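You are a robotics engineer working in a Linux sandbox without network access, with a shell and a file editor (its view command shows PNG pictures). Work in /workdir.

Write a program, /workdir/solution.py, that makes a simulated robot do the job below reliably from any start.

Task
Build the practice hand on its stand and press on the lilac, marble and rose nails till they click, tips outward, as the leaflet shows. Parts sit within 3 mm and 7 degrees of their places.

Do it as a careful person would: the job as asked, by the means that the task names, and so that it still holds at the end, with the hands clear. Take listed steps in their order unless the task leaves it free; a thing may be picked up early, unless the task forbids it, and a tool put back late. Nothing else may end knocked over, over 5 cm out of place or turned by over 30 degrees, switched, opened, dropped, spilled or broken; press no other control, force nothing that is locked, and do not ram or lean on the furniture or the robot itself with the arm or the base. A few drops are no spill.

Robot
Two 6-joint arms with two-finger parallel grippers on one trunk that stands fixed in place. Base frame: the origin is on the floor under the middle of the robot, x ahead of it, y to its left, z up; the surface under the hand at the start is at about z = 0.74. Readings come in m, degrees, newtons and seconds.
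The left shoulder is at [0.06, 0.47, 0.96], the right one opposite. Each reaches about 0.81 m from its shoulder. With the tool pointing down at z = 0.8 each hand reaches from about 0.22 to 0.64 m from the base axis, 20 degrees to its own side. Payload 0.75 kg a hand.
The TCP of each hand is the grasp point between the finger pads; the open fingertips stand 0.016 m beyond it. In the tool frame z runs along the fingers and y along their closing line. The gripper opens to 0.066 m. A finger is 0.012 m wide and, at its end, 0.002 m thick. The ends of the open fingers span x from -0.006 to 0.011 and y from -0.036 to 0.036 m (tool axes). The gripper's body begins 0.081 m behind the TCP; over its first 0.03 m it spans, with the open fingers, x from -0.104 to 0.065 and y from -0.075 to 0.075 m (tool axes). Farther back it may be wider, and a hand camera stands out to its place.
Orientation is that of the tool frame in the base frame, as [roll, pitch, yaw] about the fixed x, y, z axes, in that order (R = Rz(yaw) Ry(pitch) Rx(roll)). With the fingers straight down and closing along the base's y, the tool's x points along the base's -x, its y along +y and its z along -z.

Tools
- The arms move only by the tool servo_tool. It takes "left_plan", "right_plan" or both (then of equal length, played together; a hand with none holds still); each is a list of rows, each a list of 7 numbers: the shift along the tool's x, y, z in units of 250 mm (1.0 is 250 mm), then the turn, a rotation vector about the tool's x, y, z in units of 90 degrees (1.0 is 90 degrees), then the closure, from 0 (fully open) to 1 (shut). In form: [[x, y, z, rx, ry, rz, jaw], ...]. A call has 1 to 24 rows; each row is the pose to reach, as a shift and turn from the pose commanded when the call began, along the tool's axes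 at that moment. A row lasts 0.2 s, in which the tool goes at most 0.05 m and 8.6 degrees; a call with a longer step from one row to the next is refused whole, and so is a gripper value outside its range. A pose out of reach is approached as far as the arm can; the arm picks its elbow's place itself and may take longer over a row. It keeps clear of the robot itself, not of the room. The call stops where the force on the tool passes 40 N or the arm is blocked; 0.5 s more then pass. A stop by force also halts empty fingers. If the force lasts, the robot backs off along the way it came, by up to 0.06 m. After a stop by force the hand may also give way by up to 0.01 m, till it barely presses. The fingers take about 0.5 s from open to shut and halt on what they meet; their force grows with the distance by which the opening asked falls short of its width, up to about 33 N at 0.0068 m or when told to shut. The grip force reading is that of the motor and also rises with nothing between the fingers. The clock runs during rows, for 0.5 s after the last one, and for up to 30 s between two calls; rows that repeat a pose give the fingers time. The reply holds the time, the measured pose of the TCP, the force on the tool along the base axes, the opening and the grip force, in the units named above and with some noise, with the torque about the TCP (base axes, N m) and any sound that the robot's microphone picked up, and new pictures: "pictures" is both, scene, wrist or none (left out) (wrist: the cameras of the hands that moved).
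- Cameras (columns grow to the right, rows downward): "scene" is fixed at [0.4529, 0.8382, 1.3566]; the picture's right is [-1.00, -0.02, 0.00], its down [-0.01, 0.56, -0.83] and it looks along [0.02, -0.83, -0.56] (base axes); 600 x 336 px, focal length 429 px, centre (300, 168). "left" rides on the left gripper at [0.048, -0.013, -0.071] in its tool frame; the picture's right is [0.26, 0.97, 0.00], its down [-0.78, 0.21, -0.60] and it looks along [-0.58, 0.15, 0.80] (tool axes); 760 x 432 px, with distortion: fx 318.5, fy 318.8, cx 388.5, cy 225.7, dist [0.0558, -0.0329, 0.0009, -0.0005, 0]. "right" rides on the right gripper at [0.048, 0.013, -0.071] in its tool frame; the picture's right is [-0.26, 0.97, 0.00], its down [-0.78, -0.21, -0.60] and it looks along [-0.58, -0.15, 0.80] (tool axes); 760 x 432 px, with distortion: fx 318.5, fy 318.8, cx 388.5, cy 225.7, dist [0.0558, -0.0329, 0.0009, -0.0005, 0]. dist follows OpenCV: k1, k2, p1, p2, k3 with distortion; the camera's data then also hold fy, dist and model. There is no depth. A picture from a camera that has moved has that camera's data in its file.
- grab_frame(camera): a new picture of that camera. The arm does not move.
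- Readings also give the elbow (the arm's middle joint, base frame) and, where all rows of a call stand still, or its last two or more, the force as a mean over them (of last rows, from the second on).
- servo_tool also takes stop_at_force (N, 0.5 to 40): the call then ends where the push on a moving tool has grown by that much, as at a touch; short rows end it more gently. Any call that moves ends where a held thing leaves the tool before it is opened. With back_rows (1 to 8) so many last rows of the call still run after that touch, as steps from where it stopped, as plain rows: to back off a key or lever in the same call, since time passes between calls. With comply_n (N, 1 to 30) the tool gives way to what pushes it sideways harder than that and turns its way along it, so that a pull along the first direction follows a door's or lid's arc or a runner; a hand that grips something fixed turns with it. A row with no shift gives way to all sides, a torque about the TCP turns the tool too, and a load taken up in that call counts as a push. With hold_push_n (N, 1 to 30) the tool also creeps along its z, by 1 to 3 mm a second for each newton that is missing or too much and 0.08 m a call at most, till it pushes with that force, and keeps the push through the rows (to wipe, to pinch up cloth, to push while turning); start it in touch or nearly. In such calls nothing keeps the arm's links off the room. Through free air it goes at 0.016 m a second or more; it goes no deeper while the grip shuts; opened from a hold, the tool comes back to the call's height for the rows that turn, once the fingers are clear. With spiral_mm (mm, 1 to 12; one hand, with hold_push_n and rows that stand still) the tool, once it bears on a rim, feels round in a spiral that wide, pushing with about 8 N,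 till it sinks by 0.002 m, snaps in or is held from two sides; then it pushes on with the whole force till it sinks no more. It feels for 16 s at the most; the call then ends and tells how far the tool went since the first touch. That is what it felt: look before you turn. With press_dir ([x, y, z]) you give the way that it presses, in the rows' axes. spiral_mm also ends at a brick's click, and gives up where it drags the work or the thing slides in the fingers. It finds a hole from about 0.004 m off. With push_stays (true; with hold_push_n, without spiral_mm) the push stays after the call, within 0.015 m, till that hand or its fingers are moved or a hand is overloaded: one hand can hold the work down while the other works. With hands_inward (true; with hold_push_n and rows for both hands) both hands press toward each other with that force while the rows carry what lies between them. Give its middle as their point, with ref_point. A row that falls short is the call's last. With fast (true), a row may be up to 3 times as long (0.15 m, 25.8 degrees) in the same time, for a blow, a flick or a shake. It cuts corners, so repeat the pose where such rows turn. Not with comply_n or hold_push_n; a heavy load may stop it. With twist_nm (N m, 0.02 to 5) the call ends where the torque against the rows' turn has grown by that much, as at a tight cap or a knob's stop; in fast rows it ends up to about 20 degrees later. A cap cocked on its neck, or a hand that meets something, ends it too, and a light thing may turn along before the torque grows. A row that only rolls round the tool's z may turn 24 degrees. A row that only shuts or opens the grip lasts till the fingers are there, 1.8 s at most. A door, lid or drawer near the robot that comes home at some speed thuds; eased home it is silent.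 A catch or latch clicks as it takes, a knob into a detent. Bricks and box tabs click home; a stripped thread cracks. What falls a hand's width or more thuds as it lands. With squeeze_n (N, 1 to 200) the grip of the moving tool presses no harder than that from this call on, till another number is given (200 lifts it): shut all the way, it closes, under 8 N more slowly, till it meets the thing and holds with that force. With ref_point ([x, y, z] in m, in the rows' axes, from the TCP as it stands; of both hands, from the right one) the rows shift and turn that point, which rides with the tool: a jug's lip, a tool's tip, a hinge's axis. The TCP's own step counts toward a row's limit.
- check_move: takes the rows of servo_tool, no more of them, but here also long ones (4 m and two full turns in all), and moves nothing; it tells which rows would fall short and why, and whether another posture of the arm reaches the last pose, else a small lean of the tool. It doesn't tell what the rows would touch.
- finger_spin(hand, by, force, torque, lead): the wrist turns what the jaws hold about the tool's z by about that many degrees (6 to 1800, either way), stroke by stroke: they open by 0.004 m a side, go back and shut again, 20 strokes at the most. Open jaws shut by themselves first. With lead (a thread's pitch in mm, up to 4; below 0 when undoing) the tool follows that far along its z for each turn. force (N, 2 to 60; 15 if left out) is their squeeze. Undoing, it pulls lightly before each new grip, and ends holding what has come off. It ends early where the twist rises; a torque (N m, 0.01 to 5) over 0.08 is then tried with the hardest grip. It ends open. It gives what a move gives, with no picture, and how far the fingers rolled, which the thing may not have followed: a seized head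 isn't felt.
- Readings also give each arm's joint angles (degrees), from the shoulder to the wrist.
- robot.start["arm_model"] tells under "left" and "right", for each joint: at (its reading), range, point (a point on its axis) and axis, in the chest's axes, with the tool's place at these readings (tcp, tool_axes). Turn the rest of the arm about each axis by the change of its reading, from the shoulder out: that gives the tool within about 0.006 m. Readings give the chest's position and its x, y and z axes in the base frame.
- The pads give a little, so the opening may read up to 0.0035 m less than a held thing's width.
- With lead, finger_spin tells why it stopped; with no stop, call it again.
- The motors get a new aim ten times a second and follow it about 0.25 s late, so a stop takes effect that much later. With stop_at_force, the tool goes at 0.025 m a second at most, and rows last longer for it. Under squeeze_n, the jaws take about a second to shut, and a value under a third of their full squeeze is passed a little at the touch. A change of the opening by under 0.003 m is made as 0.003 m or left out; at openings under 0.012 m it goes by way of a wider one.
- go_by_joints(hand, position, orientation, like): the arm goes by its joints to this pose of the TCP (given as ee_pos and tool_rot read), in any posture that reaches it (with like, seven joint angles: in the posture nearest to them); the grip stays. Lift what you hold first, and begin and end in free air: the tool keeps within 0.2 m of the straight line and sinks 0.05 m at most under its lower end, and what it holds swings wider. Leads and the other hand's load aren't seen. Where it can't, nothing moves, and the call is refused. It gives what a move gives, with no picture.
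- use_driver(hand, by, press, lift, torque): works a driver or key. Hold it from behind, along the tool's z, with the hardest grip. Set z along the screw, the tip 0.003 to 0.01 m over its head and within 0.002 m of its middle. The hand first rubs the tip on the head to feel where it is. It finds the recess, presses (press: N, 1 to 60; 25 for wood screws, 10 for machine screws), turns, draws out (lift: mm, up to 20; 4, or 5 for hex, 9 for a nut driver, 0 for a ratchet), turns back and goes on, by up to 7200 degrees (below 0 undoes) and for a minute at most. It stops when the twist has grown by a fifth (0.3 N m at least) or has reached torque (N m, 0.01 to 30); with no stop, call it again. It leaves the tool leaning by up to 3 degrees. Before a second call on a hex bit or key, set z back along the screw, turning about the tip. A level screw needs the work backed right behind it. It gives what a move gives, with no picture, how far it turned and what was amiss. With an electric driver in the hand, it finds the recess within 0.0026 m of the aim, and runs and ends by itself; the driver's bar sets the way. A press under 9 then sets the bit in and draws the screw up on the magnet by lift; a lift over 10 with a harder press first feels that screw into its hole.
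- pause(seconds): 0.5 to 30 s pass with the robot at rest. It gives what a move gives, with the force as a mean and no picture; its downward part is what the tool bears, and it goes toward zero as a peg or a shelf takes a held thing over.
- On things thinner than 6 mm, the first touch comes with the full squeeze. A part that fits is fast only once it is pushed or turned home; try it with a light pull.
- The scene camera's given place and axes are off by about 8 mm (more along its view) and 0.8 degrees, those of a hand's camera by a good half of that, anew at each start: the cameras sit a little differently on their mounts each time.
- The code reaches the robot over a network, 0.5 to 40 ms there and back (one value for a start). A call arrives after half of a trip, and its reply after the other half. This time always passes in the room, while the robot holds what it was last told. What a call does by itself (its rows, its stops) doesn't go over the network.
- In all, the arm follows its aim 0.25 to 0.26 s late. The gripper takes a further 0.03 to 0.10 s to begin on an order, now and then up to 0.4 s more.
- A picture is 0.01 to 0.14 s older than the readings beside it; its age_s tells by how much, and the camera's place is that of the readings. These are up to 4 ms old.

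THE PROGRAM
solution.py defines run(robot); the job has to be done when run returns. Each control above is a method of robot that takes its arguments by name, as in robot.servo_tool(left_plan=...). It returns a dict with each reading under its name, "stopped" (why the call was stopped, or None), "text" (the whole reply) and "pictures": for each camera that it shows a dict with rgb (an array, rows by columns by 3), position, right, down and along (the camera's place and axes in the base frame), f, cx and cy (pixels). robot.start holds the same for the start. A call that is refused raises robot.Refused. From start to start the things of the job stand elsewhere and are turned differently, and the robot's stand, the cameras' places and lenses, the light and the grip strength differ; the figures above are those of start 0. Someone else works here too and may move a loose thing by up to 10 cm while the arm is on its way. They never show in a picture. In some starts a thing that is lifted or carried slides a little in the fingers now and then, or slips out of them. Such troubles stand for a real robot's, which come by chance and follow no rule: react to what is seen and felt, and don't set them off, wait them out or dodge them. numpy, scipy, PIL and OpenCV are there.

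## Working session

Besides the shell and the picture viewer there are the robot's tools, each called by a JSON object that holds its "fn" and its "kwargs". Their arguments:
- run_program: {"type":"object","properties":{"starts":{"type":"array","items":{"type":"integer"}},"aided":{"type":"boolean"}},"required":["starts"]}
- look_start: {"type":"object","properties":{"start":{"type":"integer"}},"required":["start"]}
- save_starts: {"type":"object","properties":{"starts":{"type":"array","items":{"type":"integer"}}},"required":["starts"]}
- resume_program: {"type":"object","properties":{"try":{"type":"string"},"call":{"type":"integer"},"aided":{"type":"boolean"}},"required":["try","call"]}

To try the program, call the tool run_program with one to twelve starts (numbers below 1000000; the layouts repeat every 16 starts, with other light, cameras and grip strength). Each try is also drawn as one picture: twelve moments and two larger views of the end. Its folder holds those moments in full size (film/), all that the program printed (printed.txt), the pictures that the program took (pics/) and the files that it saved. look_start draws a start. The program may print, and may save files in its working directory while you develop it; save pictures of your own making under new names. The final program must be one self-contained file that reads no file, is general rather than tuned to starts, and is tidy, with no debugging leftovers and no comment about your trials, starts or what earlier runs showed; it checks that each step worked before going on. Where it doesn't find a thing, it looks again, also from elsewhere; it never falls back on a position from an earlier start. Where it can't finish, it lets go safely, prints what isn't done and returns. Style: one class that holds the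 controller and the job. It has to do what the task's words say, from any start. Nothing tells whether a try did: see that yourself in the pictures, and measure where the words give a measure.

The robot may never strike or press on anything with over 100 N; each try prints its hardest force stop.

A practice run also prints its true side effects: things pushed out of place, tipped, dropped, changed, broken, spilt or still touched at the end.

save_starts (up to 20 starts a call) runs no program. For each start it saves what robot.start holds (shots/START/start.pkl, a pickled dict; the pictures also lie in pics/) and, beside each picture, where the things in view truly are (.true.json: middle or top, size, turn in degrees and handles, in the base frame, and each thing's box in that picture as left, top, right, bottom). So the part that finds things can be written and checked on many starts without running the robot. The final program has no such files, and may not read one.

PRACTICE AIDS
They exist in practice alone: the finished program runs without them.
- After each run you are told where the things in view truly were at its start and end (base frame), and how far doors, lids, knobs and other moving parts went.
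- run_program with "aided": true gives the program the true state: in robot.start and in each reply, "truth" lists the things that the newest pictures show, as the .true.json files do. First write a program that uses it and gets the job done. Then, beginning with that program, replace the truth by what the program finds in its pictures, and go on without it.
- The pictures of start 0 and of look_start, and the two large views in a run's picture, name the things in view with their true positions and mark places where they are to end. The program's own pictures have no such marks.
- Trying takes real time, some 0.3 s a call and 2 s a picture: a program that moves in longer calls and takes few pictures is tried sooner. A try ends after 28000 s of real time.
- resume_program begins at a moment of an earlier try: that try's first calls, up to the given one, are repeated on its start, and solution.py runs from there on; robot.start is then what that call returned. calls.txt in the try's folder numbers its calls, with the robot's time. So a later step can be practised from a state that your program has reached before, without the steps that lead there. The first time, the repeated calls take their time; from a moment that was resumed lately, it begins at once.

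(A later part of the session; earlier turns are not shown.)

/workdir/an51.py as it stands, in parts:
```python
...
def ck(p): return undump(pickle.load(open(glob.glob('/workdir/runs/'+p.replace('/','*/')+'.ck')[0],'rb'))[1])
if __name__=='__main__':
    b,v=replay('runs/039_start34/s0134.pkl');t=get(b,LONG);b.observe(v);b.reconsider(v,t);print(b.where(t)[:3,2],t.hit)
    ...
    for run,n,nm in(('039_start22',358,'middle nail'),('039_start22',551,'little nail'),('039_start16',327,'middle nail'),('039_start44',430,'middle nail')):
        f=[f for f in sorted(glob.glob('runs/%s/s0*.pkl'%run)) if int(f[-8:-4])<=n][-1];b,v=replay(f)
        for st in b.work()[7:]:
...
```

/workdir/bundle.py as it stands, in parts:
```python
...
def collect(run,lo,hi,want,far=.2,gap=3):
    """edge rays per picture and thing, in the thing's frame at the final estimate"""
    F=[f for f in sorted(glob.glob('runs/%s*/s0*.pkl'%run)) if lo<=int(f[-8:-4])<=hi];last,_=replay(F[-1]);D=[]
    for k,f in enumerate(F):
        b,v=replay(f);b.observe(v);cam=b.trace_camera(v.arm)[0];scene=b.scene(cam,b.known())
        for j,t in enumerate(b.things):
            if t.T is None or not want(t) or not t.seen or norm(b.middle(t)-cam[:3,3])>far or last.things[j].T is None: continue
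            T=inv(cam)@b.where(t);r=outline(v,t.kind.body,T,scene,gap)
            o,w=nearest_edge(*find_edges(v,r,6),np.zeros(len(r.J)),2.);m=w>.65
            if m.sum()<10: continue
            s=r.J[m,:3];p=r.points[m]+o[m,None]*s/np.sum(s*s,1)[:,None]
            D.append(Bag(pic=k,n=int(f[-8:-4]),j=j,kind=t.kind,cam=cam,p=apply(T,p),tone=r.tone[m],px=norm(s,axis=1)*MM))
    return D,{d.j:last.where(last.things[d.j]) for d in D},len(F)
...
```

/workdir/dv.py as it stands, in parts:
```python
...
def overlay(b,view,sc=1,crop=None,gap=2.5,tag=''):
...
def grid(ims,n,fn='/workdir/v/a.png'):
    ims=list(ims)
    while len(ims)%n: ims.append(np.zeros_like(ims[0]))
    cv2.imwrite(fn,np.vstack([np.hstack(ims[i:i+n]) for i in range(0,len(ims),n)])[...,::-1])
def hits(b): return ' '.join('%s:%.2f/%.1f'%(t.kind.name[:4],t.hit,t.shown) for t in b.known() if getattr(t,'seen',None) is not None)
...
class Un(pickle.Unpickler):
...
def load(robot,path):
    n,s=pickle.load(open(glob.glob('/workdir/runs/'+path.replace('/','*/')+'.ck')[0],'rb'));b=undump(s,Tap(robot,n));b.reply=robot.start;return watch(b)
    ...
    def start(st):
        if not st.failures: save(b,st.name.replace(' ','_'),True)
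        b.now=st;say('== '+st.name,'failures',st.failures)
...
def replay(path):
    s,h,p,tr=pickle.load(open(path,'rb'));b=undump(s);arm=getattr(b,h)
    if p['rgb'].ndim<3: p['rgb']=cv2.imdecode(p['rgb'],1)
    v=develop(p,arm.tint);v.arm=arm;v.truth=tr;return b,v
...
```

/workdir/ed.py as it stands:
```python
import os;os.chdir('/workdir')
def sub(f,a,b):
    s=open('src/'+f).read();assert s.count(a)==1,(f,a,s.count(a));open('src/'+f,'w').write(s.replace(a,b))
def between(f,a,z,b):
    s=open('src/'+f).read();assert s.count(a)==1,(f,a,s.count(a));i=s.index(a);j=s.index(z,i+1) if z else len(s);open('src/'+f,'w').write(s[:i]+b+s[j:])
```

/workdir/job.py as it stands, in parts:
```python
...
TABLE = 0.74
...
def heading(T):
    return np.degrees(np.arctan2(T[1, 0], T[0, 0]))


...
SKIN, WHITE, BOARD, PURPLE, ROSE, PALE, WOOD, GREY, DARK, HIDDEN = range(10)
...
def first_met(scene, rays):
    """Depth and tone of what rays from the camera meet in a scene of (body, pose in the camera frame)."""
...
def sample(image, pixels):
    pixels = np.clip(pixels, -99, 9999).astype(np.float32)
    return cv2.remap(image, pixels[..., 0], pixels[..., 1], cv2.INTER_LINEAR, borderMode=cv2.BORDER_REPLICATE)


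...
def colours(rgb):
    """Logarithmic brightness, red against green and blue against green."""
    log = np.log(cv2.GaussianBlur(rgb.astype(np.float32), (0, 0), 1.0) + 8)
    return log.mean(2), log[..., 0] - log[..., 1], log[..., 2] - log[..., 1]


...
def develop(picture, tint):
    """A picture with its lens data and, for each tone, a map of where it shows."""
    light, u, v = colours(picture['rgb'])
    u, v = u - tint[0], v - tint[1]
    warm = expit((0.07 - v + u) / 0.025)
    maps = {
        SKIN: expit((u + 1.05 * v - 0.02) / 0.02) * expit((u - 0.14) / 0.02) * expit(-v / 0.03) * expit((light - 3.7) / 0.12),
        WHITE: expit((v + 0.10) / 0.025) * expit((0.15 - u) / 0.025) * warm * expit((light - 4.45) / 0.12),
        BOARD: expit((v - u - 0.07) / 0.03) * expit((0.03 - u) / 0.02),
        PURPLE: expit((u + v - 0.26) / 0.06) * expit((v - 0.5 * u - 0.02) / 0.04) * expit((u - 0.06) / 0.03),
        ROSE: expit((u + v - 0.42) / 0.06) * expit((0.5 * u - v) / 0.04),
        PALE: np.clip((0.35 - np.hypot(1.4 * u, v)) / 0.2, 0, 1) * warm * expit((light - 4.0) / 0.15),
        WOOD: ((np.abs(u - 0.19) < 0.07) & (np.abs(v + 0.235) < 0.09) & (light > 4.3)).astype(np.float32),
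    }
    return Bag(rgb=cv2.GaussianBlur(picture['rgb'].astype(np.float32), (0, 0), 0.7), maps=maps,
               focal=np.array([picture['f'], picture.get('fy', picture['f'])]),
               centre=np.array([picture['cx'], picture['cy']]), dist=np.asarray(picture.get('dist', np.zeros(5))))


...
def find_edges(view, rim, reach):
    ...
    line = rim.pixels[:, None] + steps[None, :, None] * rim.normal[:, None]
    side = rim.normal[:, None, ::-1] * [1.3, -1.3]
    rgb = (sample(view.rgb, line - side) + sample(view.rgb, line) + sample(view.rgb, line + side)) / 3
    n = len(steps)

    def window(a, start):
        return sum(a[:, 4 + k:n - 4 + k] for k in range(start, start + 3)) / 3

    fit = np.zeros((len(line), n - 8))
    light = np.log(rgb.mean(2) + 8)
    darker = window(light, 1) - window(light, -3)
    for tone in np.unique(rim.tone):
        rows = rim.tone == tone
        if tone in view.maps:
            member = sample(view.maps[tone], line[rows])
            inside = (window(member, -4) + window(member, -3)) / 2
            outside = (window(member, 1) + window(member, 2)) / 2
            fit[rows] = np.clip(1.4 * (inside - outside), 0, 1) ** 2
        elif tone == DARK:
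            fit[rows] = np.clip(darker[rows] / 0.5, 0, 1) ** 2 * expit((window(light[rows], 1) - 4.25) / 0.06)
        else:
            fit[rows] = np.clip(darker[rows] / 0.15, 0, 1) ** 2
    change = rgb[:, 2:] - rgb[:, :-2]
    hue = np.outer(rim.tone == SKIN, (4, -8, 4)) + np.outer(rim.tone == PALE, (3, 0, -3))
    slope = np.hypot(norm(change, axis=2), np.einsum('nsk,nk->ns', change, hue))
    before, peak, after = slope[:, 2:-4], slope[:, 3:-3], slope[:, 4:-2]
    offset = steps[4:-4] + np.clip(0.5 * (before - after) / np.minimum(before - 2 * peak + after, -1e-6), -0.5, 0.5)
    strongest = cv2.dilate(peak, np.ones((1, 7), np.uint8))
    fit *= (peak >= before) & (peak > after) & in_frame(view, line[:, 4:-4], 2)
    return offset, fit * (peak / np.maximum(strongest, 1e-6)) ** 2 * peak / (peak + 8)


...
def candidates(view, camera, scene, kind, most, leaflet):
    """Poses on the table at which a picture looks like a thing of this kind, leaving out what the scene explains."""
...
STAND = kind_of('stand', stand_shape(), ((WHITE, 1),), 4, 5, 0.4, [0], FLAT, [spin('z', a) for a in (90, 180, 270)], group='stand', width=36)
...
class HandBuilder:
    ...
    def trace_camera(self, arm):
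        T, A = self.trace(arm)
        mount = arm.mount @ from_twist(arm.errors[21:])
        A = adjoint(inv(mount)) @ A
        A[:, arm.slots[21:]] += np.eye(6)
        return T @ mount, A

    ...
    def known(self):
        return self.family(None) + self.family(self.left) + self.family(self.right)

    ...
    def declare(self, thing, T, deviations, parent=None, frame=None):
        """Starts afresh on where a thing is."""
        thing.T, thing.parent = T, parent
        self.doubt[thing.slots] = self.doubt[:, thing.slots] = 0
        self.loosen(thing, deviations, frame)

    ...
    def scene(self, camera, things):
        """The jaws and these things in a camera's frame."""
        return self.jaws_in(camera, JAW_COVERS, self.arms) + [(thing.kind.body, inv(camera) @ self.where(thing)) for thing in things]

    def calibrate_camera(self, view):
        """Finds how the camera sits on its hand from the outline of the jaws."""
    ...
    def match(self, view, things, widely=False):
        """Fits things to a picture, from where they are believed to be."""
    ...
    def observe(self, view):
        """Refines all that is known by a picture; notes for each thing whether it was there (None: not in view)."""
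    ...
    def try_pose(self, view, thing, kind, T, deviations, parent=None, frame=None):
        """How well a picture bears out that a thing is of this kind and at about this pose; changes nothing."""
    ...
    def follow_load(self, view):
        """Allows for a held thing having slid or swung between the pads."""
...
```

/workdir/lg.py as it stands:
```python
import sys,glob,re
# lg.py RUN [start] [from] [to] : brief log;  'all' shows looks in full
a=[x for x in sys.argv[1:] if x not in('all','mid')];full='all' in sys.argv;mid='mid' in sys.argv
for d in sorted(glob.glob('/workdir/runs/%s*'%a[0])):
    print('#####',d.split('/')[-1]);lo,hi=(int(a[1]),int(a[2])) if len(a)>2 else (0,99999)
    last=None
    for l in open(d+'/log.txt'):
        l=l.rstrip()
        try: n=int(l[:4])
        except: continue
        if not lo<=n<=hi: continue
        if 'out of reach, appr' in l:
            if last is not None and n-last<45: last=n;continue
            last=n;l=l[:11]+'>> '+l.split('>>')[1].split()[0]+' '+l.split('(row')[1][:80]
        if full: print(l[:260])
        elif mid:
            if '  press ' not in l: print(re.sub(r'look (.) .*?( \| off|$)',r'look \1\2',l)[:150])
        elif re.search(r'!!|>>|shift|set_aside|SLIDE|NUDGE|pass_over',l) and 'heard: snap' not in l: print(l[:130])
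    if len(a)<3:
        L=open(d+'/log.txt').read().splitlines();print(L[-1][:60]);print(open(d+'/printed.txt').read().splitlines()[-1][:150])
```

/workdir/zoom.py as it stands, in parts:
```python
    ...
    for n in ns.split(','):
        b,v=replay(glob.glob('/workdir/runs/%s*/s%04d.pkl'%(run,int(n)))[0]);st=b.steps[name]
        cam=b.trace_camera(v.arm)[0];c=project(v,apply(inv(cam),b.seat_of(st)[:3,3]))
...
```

View /workdir/v/a.png

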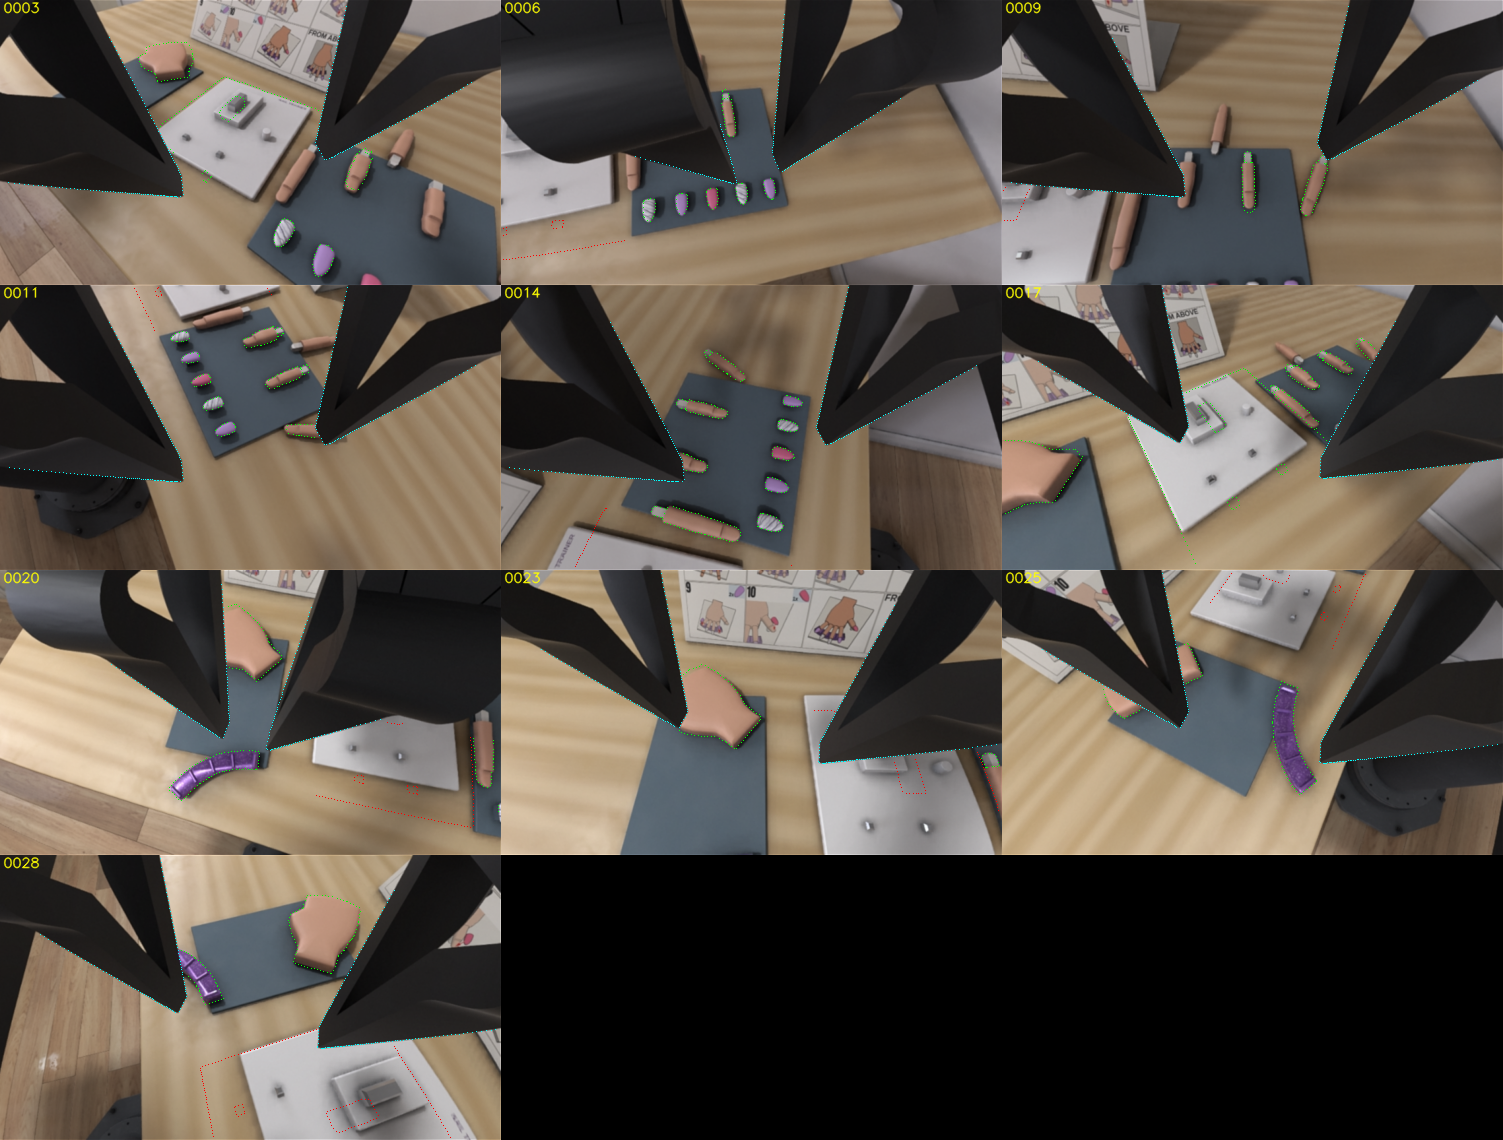

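```bash
cd /workdir && cat > an60.py <<'E'
from dv import *
for d in sorted(glob.glob('runs/041_*'))+sorted(glob.glob('runs/039_*')):
    fs=sorted(glob.glob(d+'/s0*.pkl'))
    b,v=replay(fs[0]);v.q=v.arm.q;v.width=v.arm.width
    b.calibrate_camera(v)
    cam=b.trace_camera(v.arm)[0];scene=b.scene(cam,[])
    o=[]
    t=time.time()
    for T in candidates(v,cam,scene,STAND,2,None):
        for var in [np.eye(4)]+STAND.variants:
            r=b.try_pose(v,b.stand,STAND,T@var,STAND.doubt)
            kept=b.doubt.copy();b.declare(b.stand,T@var,STAND.doubt);f=b.match(v,[b.stand]);w=b.match(v,[b.stand],True);b.stand.T=None;b.doubt=kept
            if r.score>.35 or w.score>.5: o.append('%.2f/%.2f/w%.2f(%.0f)'%(r.score,f.score,w.score,heading(T@var)))
    print(d[5:],' '.join(o),'%.1fs'%(time.time()-t))
E
python3 an60.py
```

```text
041_start48 0.36/0.36/w0.54(100) 0.45/0.59/w0.52(-170) 0.77/0.77/w0.77(-80) 0.54/0.54/w0.49(10) 0.7s
041_start49 0.38/0.54/w0.57(175) 0.79/0.79/w0.77(-95) 0.55/0.55/w0.52(-5) 0.7s
041_start50 0.43/0.61/w0.60(90) 0.53/0.63/w0.64(180) 0.82/0.82/w0.82(-90) 0.60/0.60/w0.59(-0) 0.7s
041_start51 0.37/0.41/w0.42(90) 0.57/0.63/w0.63(180) 0.80/0.80/w0.79(-90) 0.55/0.55/w0.47(-0) 0.7s
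041_start52 0.33/0.54/w0.53(95) 0.38/0.58/w0.55(-175) 0.60/0.63/w0.82(-85) 0.60/0.61/w0.52(5) 0.7s
041_start53 0.41/0.56/w0.55(95) 0.36/0.54/w0.54(-175) 0.79/0.79/w0.79(-85) 0.59/0.59/w0.59(5) 0.7s
041_start55 0.39/0.56/w0.54(90) 0.58/0.65/w0.65(180) 0.77/0.77/w0.79(-90) 0.58/0.58/w0.55(-0) 0.7s
041_start56 0.51/0.51/w0.57(100) 0.43/0.58/w0.55(-170) 0.77/0.77/w0.66(-80) 0.56/0.56/w0.57(10) 0.7s
041_start57 0.26/0.64/w0.64(100) 0.51/0.63/w0.58(-170) 0.82/0.82/w0.82(-80) 0.49/0.49/w0.66(10) 0.9s
041_start58 0.23/0.61/w0.60(95) 0.41/0.58/w0.59(-175) 0.79/0.79/w0.79(-85) 0.53/0.54/w0.55(5) 0.9s
041_start59 0.36/0.60/w0.59(90) 0.37/0.59/w0.51(180) 0.81/0.81/w0.80(-90) 0.56/0.60/w0.61(-0) 0.8s
041_start60 0.81/0.81/w0.73(80) 0.51/0.51/w0.55(170) 0.29/0.56/w0.54(-100) 0.44/0.57/w0.55(-10) 0.8s
039_start16 0.51/0.59/w0.57(-170) 0.75/0.75/w0.75(-80) 0.52/0.52/w0.54(10) 0.7s
039_start22 0.51/0.66/w0.59(-170) 0.78/0.78/w0.78(-80) 0.44/0.53/w0.50(10) 0.9s
039_start34 0.40/0.61/w0.60(90) 0.51/0.64/w0.66(180) 0.82/0.82/w0.82(-90) 0.60/0.60/w0.60(-0) 0.7s
039_start44 0.80/0.80/w0.81(85) 0.48/0.50/w0.54(175) 0.35/0.58/w0.52(-95) 0.44/0.56/w0.54(-5) 0.8s
```

```bash
cd /workdir && cat > an61.py <<'E'
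from dv import *
o=[]
for d in sorted(glob.glob('shots/*'),key=lambda d:int(d.split('/')[1])):
    st=pickle.load(open(d+'/start.pkl','rb'))
    r=[]
    for h in('left','right'):
        rgb=st['pictures'][h]['rgb'];light,u,v=colours(rgb);wood=(u-v>0.15)&(u+v<0.05)&(light>4.3)
        r.append('%3.0f %2.0f%%'%(np.median(rgb[wood][:,0]),100*(rgb[wood][:,0]>250).mean()))
    o.append('%s: %s'%(d[6:],' | '.join(r)))
for i in range(0,len(o),4): print('    '.join('%-26s'%x for x in o[i:i+4]))
E
python3 an61.py; python3 an33.py 041_start48
```

```text
0: 194  0% | 204  1%          1: 180  0% | 165  0%          2: 183  4% | 190  1%          3: 248 47% | 192  0%      
4: 179  0% | 175  0%          5: 179  0% | 203  2%          6: 218 24% | 193  0%          7: 237 31% | 205  0%      
8: 216  7% | 184  0%          9: 178  0% | 172  0%          10: 183  0% | 179  0%         11: 196  0% | 157  0%     
12: 202  4% | 162  0%         13: 190  0% | 180  0%         14: 198  0% | 153  0%         15: 226 13% | 154  0%     
48: 242 45% | 185  3%         49: 203  1% | 175  0%         50: 195  5% | 160  0%         51: 195  4% | 150  0%     
52: 170  0% | 130  0%         53: 177  0% | 163  0%         55: 198  0% | 163  0%         56: 184  0% | 186  0%     
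57: 157  0% | 140  0%         58: 213 13% | 189  0%         59: 194  0% | 184  0%         60: 208  1% | 190  0%     
1000: 171  0% | 165  0%       1001: 180  0% | 170  0%       1002: 192  0% | 170  0%       1003: 209 14% | 155  0%   
1004: 166  0% | 178  0%       1005: 208  8% | 183  0%       1006: 183  0% | 157  0%       1007: 194  4% | 177  0%   
1008: 195 18% | 178  2%       1009: 186  0% | 161  0%       1010: 183  0% | 180  0%       1011: 209  0% | 195  0%   
1012: 159  0% | 166  0%       1013: 237 29% | 181  1%       1014: 232 17% | 217  1%       1015: 193  0% | 175  0%   
1016: 199  0% | 170  0%       1017: 182  0% | 171  0%       1018: 240 38% | 190  0%       1019: 185 11% | 190  0%   
0003 3.5s stan:0.77/1.2 long:0.82/1.0 medi:0.77/1.0 shor:0.85/1.0 thum:0.86/1.1
0006 3.0s stan:0.00/0.0 long:0.82/1.1 medi:0.88/0.6 medi:0.81/1.0 shor:0.86/1.0 thum:0.87/0.9 marb:0.83/1.0 lila:0.85/1.0
0009 1.0s long:0.87/0.5 medi:0.87/0.7 medi:0.74/0.4 shor:0.87/0.9 thum:0.80/0.8
0011 1.3s stan:0.79/0.3 long:0.83/1.1 medi:0.86/1.1 medi:0.83/1.0 shor:0.86/1.1 thum:0.86/1.1
0014 1.7s long:0.87/1.1 medi:0.87/1.0 medi:0.76/0.6 shor:0.87/1.1 thum:0.86/1.1 marb:0.82/1.0 marb:0.66/1.0 lila:0.83/1.0 rose:0.84/1.0
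0017 1.7s stan:0.79/1.0 long:0.65/0.6 medi:0.53/0.3 thum:0.66/0.6 lila:0.88/0.6
0020 1.5s stan:0.61/0.6 crad:0.71/0.7 long:0.84/0.3
0023 0.9s stan:0.56/0.4
0025 1.7s stan:0.70/1.1 crad:0.65/0.4
0028 1.7s stan:0.68/0.6 crad:0.65/0.4 palm:0.50/1.0
041_start48 48 edge 0.221 [array([414., 280.]), array([ 398., -168.])] [array([161.8, 220.2]), array([198., 210.])]
stand 2,2,0|1|t0/0  cradle -1,1,-1|1|t3/0  palm -1,4,-0|1|t1/0  long f 3,2,0|1|t0/0  medium 4,1,0|1|t0/0  medium 5,1,0|1|t0/0  short  4,1,0|0|t0/0  thumb 3,2,0|1|t0/0  marble 4,1,1|-1|t0/0  marble nail LOST  lilac  4,-119,-0|-1|t1/0  lilac  3,1,1|-1|t0/0
```

View /workdir/v/a.png

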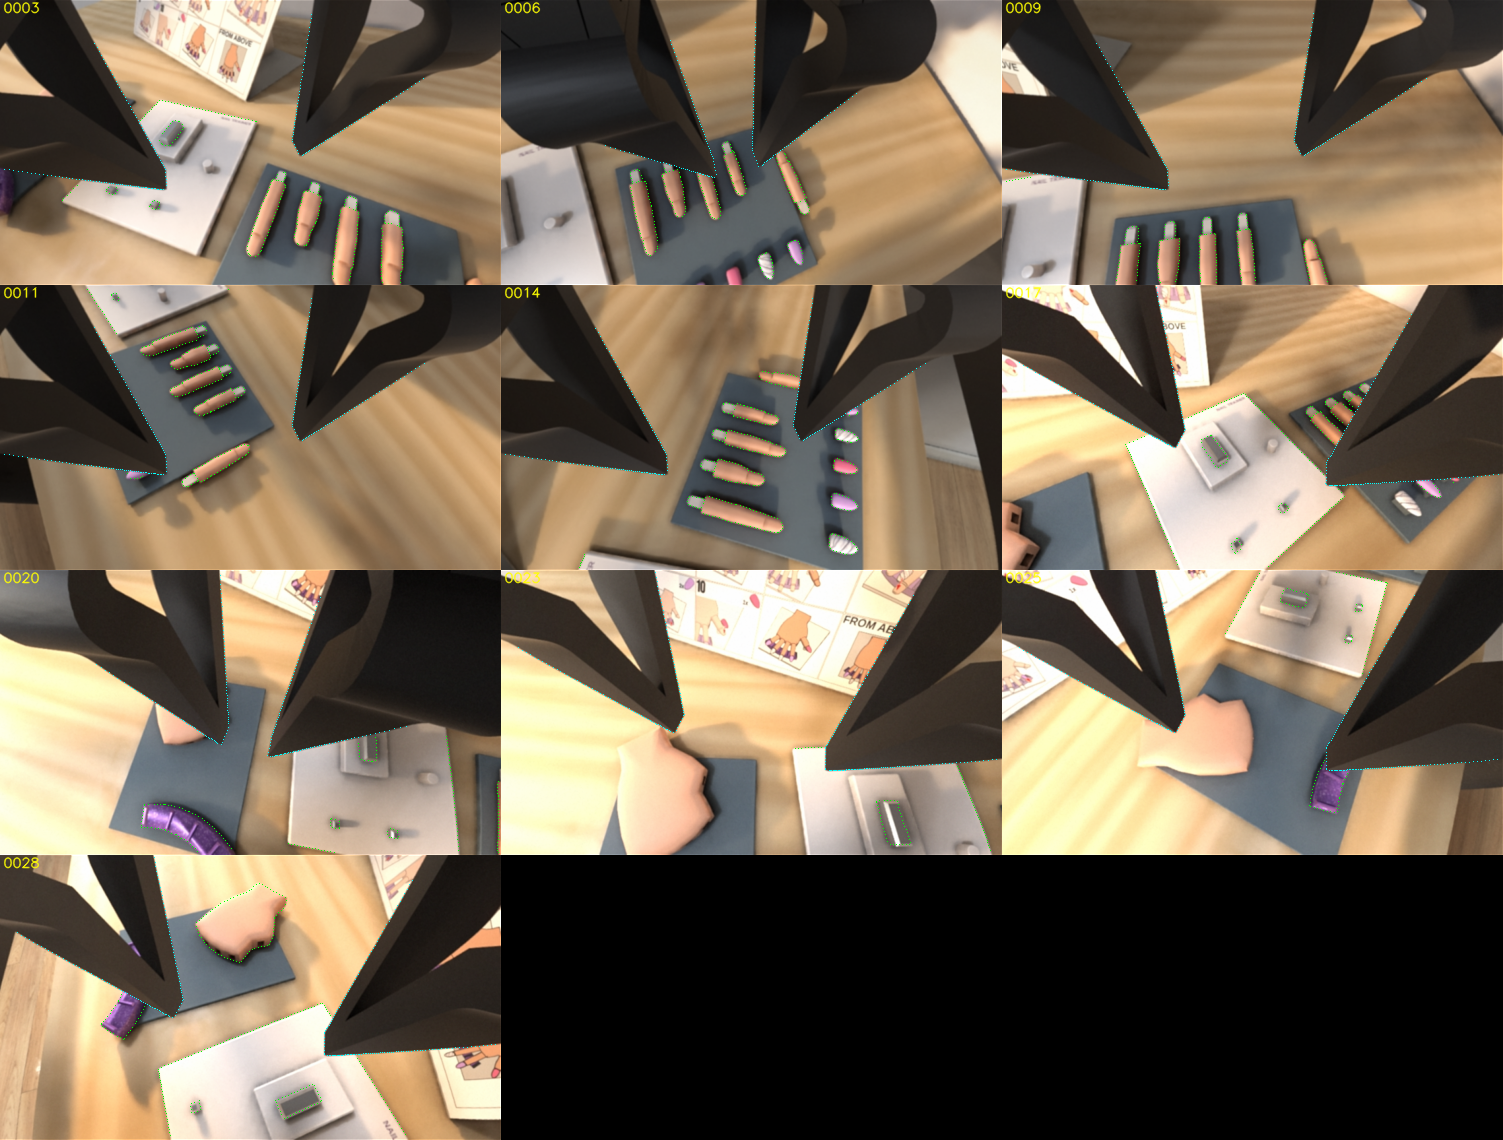

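```bash
cd /workdir && cat > an62.py <<'E'
from dv import *
def tones(b,v):
    cam=b.trace_camera(v.arm)[0];scene=b.scene(cam,b.known())+[(B,inv(cam)) for B in b.boards]
    ys,xs=np.mgrid[0:432:3,0:760:3];p=np.stack([xs,ys],-1).reshape(-1,1,2).astype(np.float32)
    K=np.array([[v.focal[0],0,v.centre[0]],[0,v.focal[1],v.centre[1]],[0,0,1]])
    r=cv2.undistortPoints(p,K,v.dist)[:,0];r=np.c_[r,np.ones(len(r))]
    d,t=first_met(scene,r);w=r@cam[:3,:3].T;hit=cam[:3,3]+w*((TABLE-cam[2,3])/w[:,2])[:,None]
    t[(t<0)&(w[:,2]<0)&(hit[:,0]>b.table_edge+.02)&(hit[:,0]<b.leaflet[0]-.02)&(np.abs(hit[:,1])<.45)]=WOOD
    return t.reshape(xs.shape)
if __name__=='__main__':
    run=sys.argv[1];D={}
    for f in sorted(glob.glob('runs/%s*/s0*.pkl'%run))[10:70]:
        b,v=replay(f)
        if v.arm.name!=sys.argv[2]: continue
        t=tones(b,v);rgb=v.rgb[::3,::3]
        for tone in(SKIN,WHITE,WOOD,PALE,PURPLE):
            m=cv2.erode(np.uint8(t==tone),np.ones((5,5)))>0;D.setdefault(tone,[]).append(rgb[m])
    print(v.arm.tint);np.set_printoptions(precision=2)
    for tone,name in((SKIN,'skin'),(WOOD,'wood'),(WHITE,'white')):
        P=np.vstack(D[tone]);L=np.log(P+8);u=L[:,0]-L[:,1];w=L[:,2]-L[:,1];print(name)
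        for lo,hi in zip([100,140,170,190,205,220,235,245,252],[140,170,190,205,220,235,245,252,256]):
            m=(P[:,1]>=lo)&(P[:,1]<hi)
            if m.sum()>20: print('  g',lo,m.sum(),'R',np.percentile(P[m,0],[10,50,90]).round(),'B',np.percentile(P[m,2],[10,50,90]).round(),'u',np.percentile(u[m],[10,50,90]),'v',np.percentile(w[m],[10,50,90]))
E
python3 an62.py 041_start48 left
```

```text
[0.008997023105621338, -0.03715957701206207]
skin
  g 100 80664 R [153. 177. 199.] B [ 78.  89. 109.] u [0.3  0.37 0.41] v [-0.31 -0.26 -0.18]
  g 140 75163 R [199. 215. 235.] B [108. 124. 136.] u [0.28 0.31 0.39] v [-0.33 -0.19 -0.16]
  g 170 20519 R [230. 247. 255.] B [130. 143. 153.] u [0.26 0.3  0.34] v [-0.3  -0.22 -0.15]
  g 190 10720 R [253. 255. 255.] B [150. 157. 166.] u [0.22 0.25 0.27] v [-0.25 -0.22 -0.17]
  g 205 7542 R [254. 255. 255.] B [162. 169. 177.] u [0.15 0.18 0.2 ] v [-0.25 -0.22 -0.18]
  g 220 3928 R [254. 255. 255.] B [174. 180. 188.] u [0.09 0.11 0.14] v [-0.25 -0.21 -0.19]
  g 235 1599 R [254. 255. 255.] B [183. 190. 197.] u [0.04 0.06 0.07] v [-0.26 -0.22 -0.19]
  g 245 295 R [254. 255. 255.] B [192. 199. 204.] u [0.01 0.03 0.04] v [-0.25 -0.21 -0.19]
  g 252 753 R [254. 255. 255.] B [199. 205. 210.] u [-0.  0.  0.] v [-0.24 -0.21 -0.18]
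wood
  g 100 47593 R [137. 161. 182.] B [76. 85. 97.] u [0.19 0.24 0.3 ] v [-0.44 -0.33 -0.26]
  g 140 62532 R [182. 197. 213.] B [ 94. 106. 127.] u [0.16 0.25 0.28] v [-0.42 -0.37 -0.22]
  g 170 36612 R [207. 222. 234.] B [119. 135. 150.] u [0.15 0.21 0.24] v [-0.36 -0.28 -0.19]
  g 190 26923 R [230. 242. 252.] B [141. 152. 161.] u [0.15 0.2  0.22] v [-0.31 -0.25 -0.2 ]
  g 205 21997 R [247. 254. 255.] B [154. 165. 173.] u [0.14 0.17 0.19] v [-0.3  -0.24 -0.2 ]
  g 220 16925 R [254. 255. 255.] B [168. 178. 190.] u [0.08 0.11 0.13] v [-0.28 -0.23 -0.18]
  g 235 10465 R [254. 255. 255.] B [178. 190. 205.] u [0.04 0.06 0.07] v [-0.28 -0.22 -0.16]
  g 245 5918 R [254. 255. 255.] B [185. 200. 211.] u [0.01 0.02 0.03] v [-0.28 -0.21 -0.16]
  g 252 15234 R [254. 255. 255.] B [197. 214. 233.] u [-0.  0.  0.] v [-0.25 -0.17 -0.09]
white
  g 100 5284 R [130. 144. 155.] B [106. 122. 131.] u [0.07 0.09 0.16] v [-0.1  -0.06 -0.03]
  g 140 12137 R [157. 173. 189.] B [131. 142. 159.] u [0.05 0.11 0.14] v [-0.13 -0.08 -0.01]
  g 170 9197 R [184. 197. 211.] B [152. 172. 184.] u [0.03 0.09 0.15] v [-0.15 -0.05  0.01]
  g 190 9628 R [203. 214. 229.] B [171. 190. 199.] u [0.04 0.07 0.14] v [-0.14 -0.04 -0.  ]
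  g 205 12214 R [220. 229. 245.] B [184. 205. 213.] u [0.04 0.06 0.14] v [-0.15 -0.03 -0.01]
  g 220 16779 R [235. 244. 254.] B [198. 221. 228.] u [0.04 0.06 0.1 ] v [-0.15 -0.03 -0.01]
  g 235 12719 R [248. 253. 255.] B [217. 234. 240.] u [0.04 0.05 0.06] v [-0.09 -0.02 -0.01]
  g 245 7387 R [254. 255. 255.] B [228. 242. 247.] u [0.01 0.02 0.03] v [-0.08 -0.03 -0.01]
  g 252 31560 R [254. 255. 255.] B [243. 254. 255.] u [-0.  0.  0.] v [-0.04 -0.    0.  ]
```

```bash
cd /workdir && python3 lg.py 041_start48 0 420 all | grep -v "press \|aligned" | cut -c1-170 | head -70
```

```text
##### 041_start48
  29  141s edge 0.221 stand 2,2,0|1|t0/0  cradle -1,0,-1|2|t3/0  palm LOST  long f 3,2,0|0|t0/0  medium 4,1,0|1|t0/0  medium 5,1,0|1|t0/0  short  4,1,0|0|t0/0  thumb 3,1,
  29  141s shift [0. 0. 0.]
  29  141s == cradle bar failures 0
  29  146s grasp cradle bar left cost 0 lean 3 at [324.7 247.  745. ]
  31  152s   look l crad:0.74/1.0
  33  158s   look l crad:0.61/0.7
  41  166s   width 23.099999999999998 [-0.  -0.  -1.1 -0.  -0.1  0. ]
  41  166s present
  43  171s   look l crad:0.68/0.5
  46  182s   look l stan:0.76/0.3 long:0.79/0.8 medi:0.73/0.4 thum:0.49/0.8 crad:0.81/0.5  | off [-1.1 -0.6 29.1 -0.4 -0.5  0.4]
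  48  190s   look l stan:0.67/0.3 long:0.77/0.6 thum:0.43/0.2 crad:0.80/0.5  | off [-0.2 -0.8 11.  -0.3 -0.4 -0.2]
  53  203s   look l stan:0.68/0.2 long:0.78/0.5 crad:0.80/0.5  | off [0.2 0.6 1.6 0.3 0.4 0.1]
  58  216s   look l stan:0.67/0.2 long:0.79/0.5 crad:0.81/0.5  | off [ 0.3  0.5  1.1  0.2  0.4 -0. ]
  63  227s   look l stan:0.67/0.2 long:0.77/0.5 crad:0.79/0.5  | off [0.3 0.5 1.5 0.3 0.6 0.1]
  66  234s   look l stan:0.65/0.2 long:0.78/0.5 crad:0.80/0.5  | off [0.3 0.6 1.1 0.5 0.5 0.1]
  66  234s let_go
  70  244s   look l stan:0.73/0.5 crad:0.81/0.7 long:0.71/1.1 medi:0.66/0.5 thum:0.52/0.9 lila:0.84/1.0 rose:0.88/1.0  | off [ 0.3  0.3  1.  -0.7  0.5 -0.3]
  70  244s == DONE cradle bar [ 0.3  0.3  0.4 -0.4  0.1 -0.3]
  70  244s == palm failures 0
  72  252s   look l stan:0.82/1.1 crad:0.84/1.0 long:0.80/0.8 rose:0.88/0.5
  75  261s   look r stan:0.87/0.3 long:0.86/1.0 medi:0.86/1.0 medi:0.73/0.4 shor:0.83/0.9 thum:0.84/1.0 marb:0.77/1.0 marb:0.76/1.0 lila:0.87/1.0 lila:0.84/1.0 rose:0.84/
  77  265s   look r medi:0.84/1.0 medi:0.74/1.1 shor:0.85/1.1 thum:0.79/0.7 marb:0.80/1.0 marb:0.78/0.7 lila:0.86/1.0 lila:0.71/0.6
  79  269s   look r medi:0.84/0.5 marb:0.82/0.8 lila:0.80/0.6 rose:0.84/1.0
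  81  274s   look l stan:0.77/0.7 crad:0.84/0.2
  83  279s   look l palm:0.56/1.0
  83  280s grasp palm left cost 2 lean 23 at [486.9 308.5 744.5]
  86  288s   look l palm:0.53/1.0
  88  295s   look l
  88  295s   !! in grasp the palm is not where it was
  88  295s recover
  89  297s review
  91  303s   look l stan:0.81/0.9 crad:0.82/1.0 long:0.63/0.7 medi:0.49/0.4 shor:0.21/0.2 thum:0.62/0.7
  91  303s == palm failures 1
  93  313s   look l stan:0.61/0.1 palm:0.50/1.0
  93  313s grasp palm left cost 3 lean 29 at [486.6 308.  745.1]
  96  320s   look l palm:0.54/1.0
  98  326s   look l
  98  326s   !! in grasp the palm is not where it was
  98  326s recover
  99  328s review
 101  333s   look l stan:0.80/0.9 crad:0.82/1.0 long:0.69/0.7 medi:0.56/0.4 thum:0.66/0.7
 101  333s == palm failures 2
 103  340s   look l stan:0.62/0.1 palm:0.51/1.0
 103  340s grasp palm left cost 4 lean 13 at [486.1 308.3 745.1]
 106  348s   look l crad:0.75/0.2 palm:0.54/0.9
 108  356s   look l palm:0.45/0.9
 116  365s   width 54.699999999999996 [ 0.   0.1 -2.1  1.3  0.1  0. ]
 116  365s present
 118  370s   look l palm:0.41/0.4
 120  379s   look l stan:0.56/0.5 palm:0.72/0.4  | off [-1.2 -3.1 29.9 -0.3  0.3  0.2]
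 122  384s   look l stan:0.57/0.5 crad:0.54/0.1 palm:0.69/0.4  | off [ 0.7 -0.4 19.1  0.2 -0.1 -0.4]
 133  402s   look l stan:0.41/0.4 palm:0.75/0.3  | off [ 0.  -0.2 11.4 -3.9  0.3  0. ]
 134  404s   !! in slide_in the palm did not go in
 134  404s recover
 135  406s set_aside
 135  407s put_down [389.3 270.7 754.5]
 140  419s let_go
 144  429s   look l stan:0.34/0.2 crad:0.83/0.1 palm:0.65/1.0
 144  429s review
 146  435s   look l stan:0.81/0.9 crad:0.83/1.0 palm:0.76/0.2 long:0.65/0.7 medi:0.55/0.4 shor:0.40/0.3 thum:0.61/0.7
 146  435s == palm failures 3
 146  436s grasp palm left cost 4 lean 16 at [441.5 271.  746.1]
 148  442s   look l palm:0.69/1.0
 150  453s   look l palm:0.68/1.0
 155  459s   width 54.699999999999996 [-0.  -0.5  0.5  0.1 -0.  -0. ]
 155  459s present
 157  464s   look l palm:0.79/0.4
 160  477s   look l stan:0.62/0.4 palm:0.73/0.4  | off [-0.6 -0.6 33.8 -0.7 -1.2  0.1]
 162  483s   look l stan:0.56/0.4 crad:0.53/0.1 palm:0.70/0.4  | off [ 0.1  0.6 19.   0.1 -0.5  0. ]
```

```bash
cd /workdir && cat > an63.py <<'E'
from dv import *
ims=[]
for a in sys.argv[1:]:
    run,ns=a.split(':')
    for n in ns.split(','):
        b,v=replay(glob.glob('runs/%s*/s%04d.pkl'%(run,int(n)))[0]);v.q=v.arm.q;v.width=v.arm.width
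        if v.arm.load: b.follow_load(v)
        b.observe(v);print(n,hits(b))
        m=np.dstack([v.maps[SKIN],v.maps[WHITE],v.maps[PALE]*0])*255
        ims+=[overlay(b,v,.66,tag=n),cv2.resize(m.astype(np.uint8),(501,285))[::-1,::-1]]
grid(ims,4)
E
python3 an63.py 041_start48:86,88,101,118,133,144,122,46
```

```text
86 palm:0.53/1.0
88 
101 stan:0.80/0.9 crad:0.82/1.0 long:0.69/0.7 medi:0.56/0.4 thum:0.66/0.7
118 palm:0.41/0.4
133 stan:0.41/0.4 palm:0.75/0.3
144 stan:0.34/0.2 crad:0.83/0.1
122 stan:0.57/0.5 crad:0.54/0.1 palm:0.69/0.4
46 stan:0.76/0.3 long:0.79/0.8 medi:0.73/0.4 thum:0.49/0.8 crad:0.81/0.5
```

View /workdir/v/a.png

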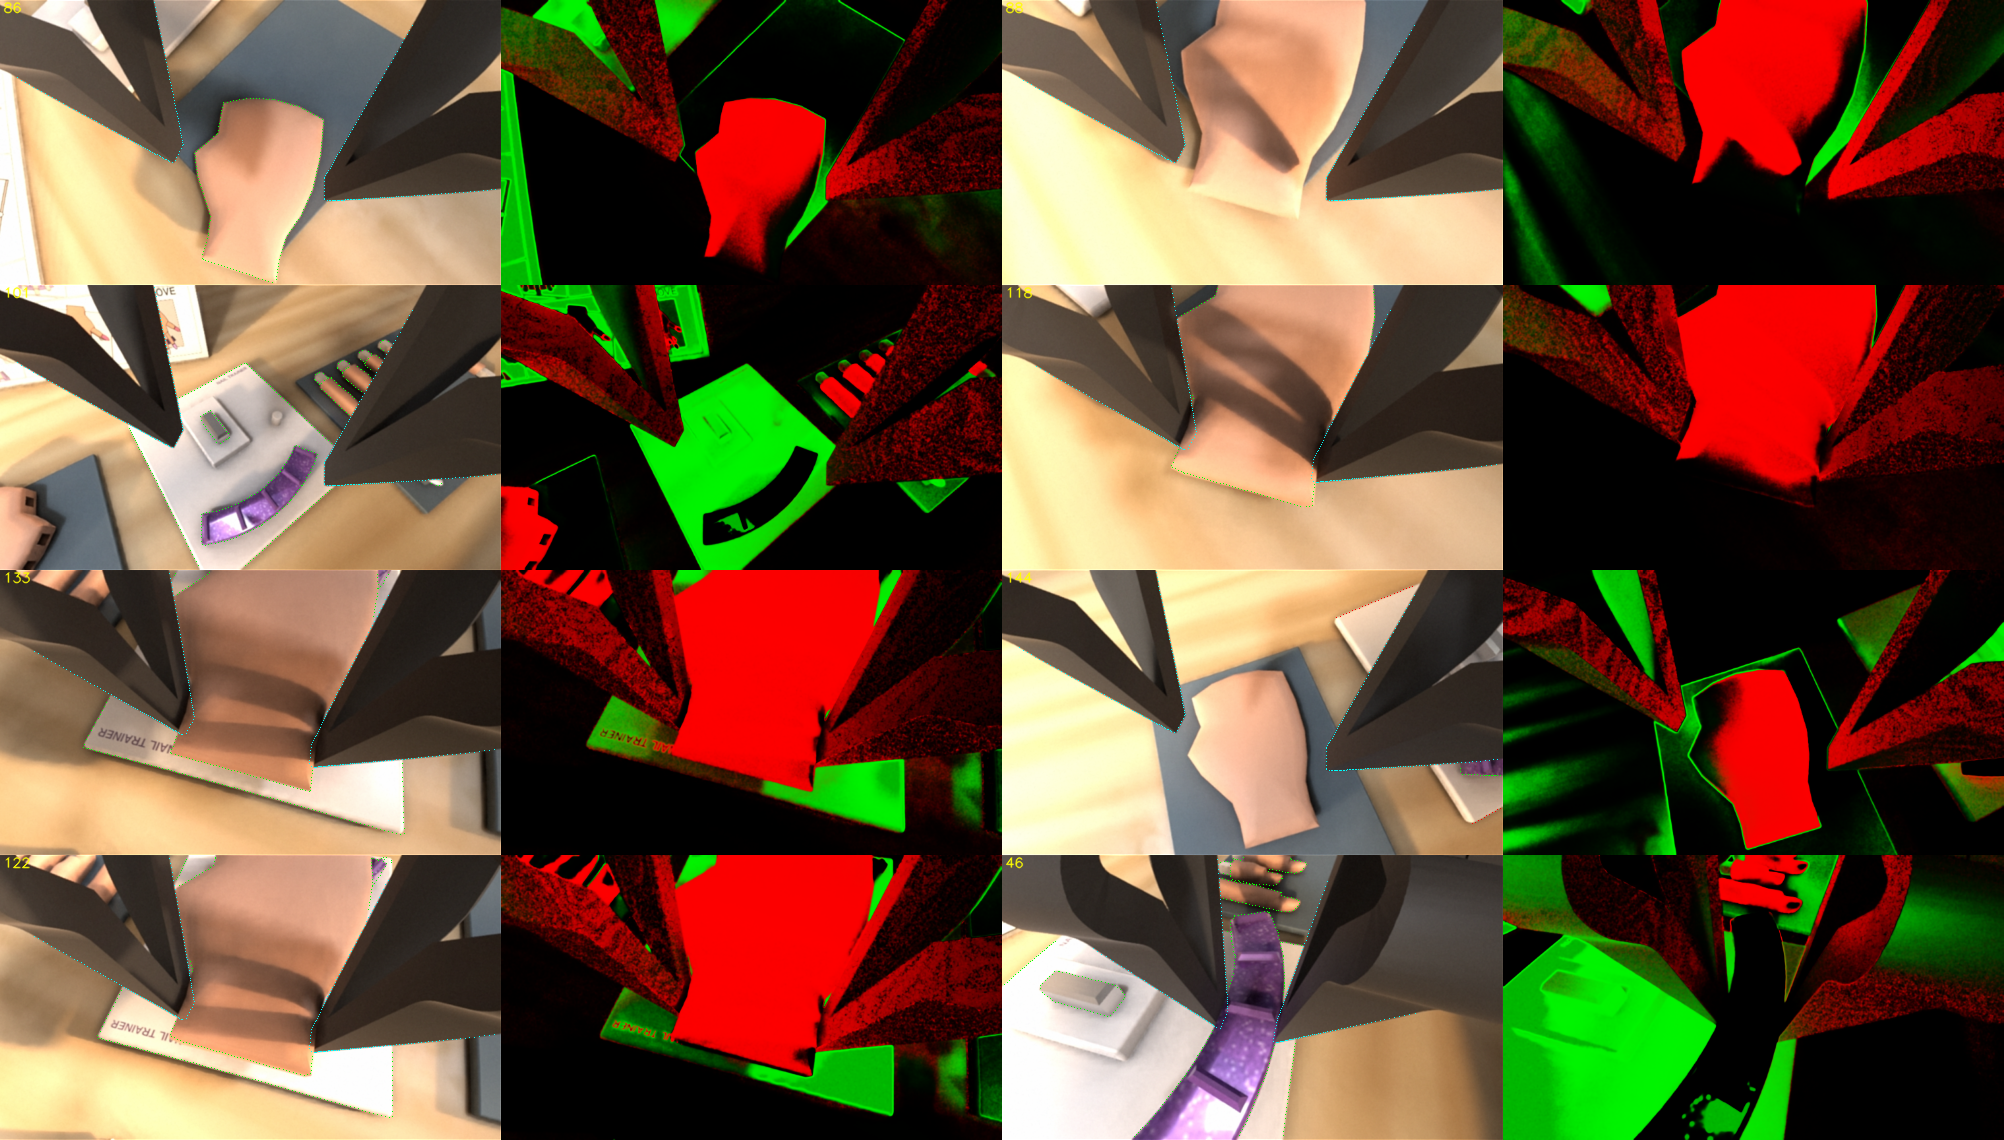

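```bash
cd /workdir && cp job.py job_old.py && cat > e1.py <<'E'
from ed import *
sub('b2_pictures.py',"""    warm = expit((0.07 - v + u) / 0.025)
    maps = {
        SKIN: expit((u + 1.05 * v - 0.02) / 0.02) * expit((u - 0.14) / 0.02) * expit(-v / 0.03) * expit((light - 3.7) / 0.12),
""","""    rgb = cv2.GaussianBlur(picture['rgb'].astype(np.float32), (0, 0), 0.7)
    warm = expit((0.07 - v + u) / 0.025)
    glare = np.clip((rgb[..., 0] - 246) / 6, 0, 1)
    skin = expit((u + 1.05 * v - 0.02) / 0.02) * expit((u - 0.14) / 0.02) * expit(-v / 0.03) * expit((light - 3.7) / 0.12)
    maps = {
        # where red is overexposed, skin looks like wood
        SKIN: np.maximum(skin, 0.45 * glare * expit((-0.1 - v) / 0.02)),
""")
sub('b2_pictures.py',"""    return Bag(rgb=cv2.GaussianBlur(picture['rgb'].astype(np.float32), (0, 0), 0.7), maps=maps,
""","""    return Bag(rgb=rgb, maps=maps, glare=glare, paleness=np.clip(v, -0.3, 0.02) * warm,
""")
between('b2_pictures.py',"    fit = np.zeros((len(line), n - 8))","    change = rgb[:, 2:]","""    def sides(image, rows):
        values = sample(image, line[rows])
        return (window(values, -4) + window(values, -3)) / 2, (window(values, 1) + window(values, 2)) / 2

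    fit, unclear = np.zeros((2, len(line), n - 8))
    light = np.log(rgb.mean(2) + 8)
    darker = window(light, 1) - window(light, -3)
    for tone in np.unique(rim.tone):
        rows = rim.tone == tone
        if tone in view.maps:
            (inside, outside), glare = sides(view.maps[tone], rows), sides(view.glare, rows)
            fit[rows] = np.clip(1.4 * (inside - outside), 0, 1) ** 2
            if tone == WHITE:
                inside, outside = sides(view.paleness, rows)
                plausible = expit((inside + 0.17) / 0.02) * expit((window(light[rows], -4) - 4.6) / 0.1)
                fit[rows] = np.maximum(fit[rows], plausible * np.clip((inside - outside) / 0.16, 0, 1) ** 2)
            else:
                unclear[rows] = np.maximum(inside, glare[0]) * np.maximum(glare[0], glare[1] * outside / 0.45).clip(0, 1)
        elif tone == DARK:
            fit[rows] = np.clip(darker[rows] / 0.5, 0, 1) ** 2 * expit((window(light[rows], 1) - 4.25) / 0.06)
        else:
            fit[rows] = np.clip(darker[rows] / 0.15, 0, 1) ** 2
""")
sub('b2_pictures.py',"""    fit *= (peak >= before)""","""    fit = np.maximum(fit, 0.6 * unclear * np.clip((peak - 4) / 10, 0, 1))
    fit *= (peak >= before)""")
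E
python3 e1.py && ./build.sh && python3 an63.py 041_start48:86,88,101,118,133,144,122,46
```

```text
86 palm:0.83/1.0
88 palm:0.81/0.8
101 stan:0.81/0.9 crad:0.82/1.0 long:0.69/0.7 medi:0.56/0.4 thum:0.66/0.7
118 palm:0.77/0.4
133 stan:0.79/0.4 palm:0.78/0.3
144 stan:0.87/0.2 crad:0.82/0.1
122 stan:0.81/0.5 crad:0.54/0.1 palm:0.72/0.4
46 stan:0.78/0.3 long:0.81/0.8 medi:0.77/0.4 thum:0.50/0.8 crad:0.81/0.5
```

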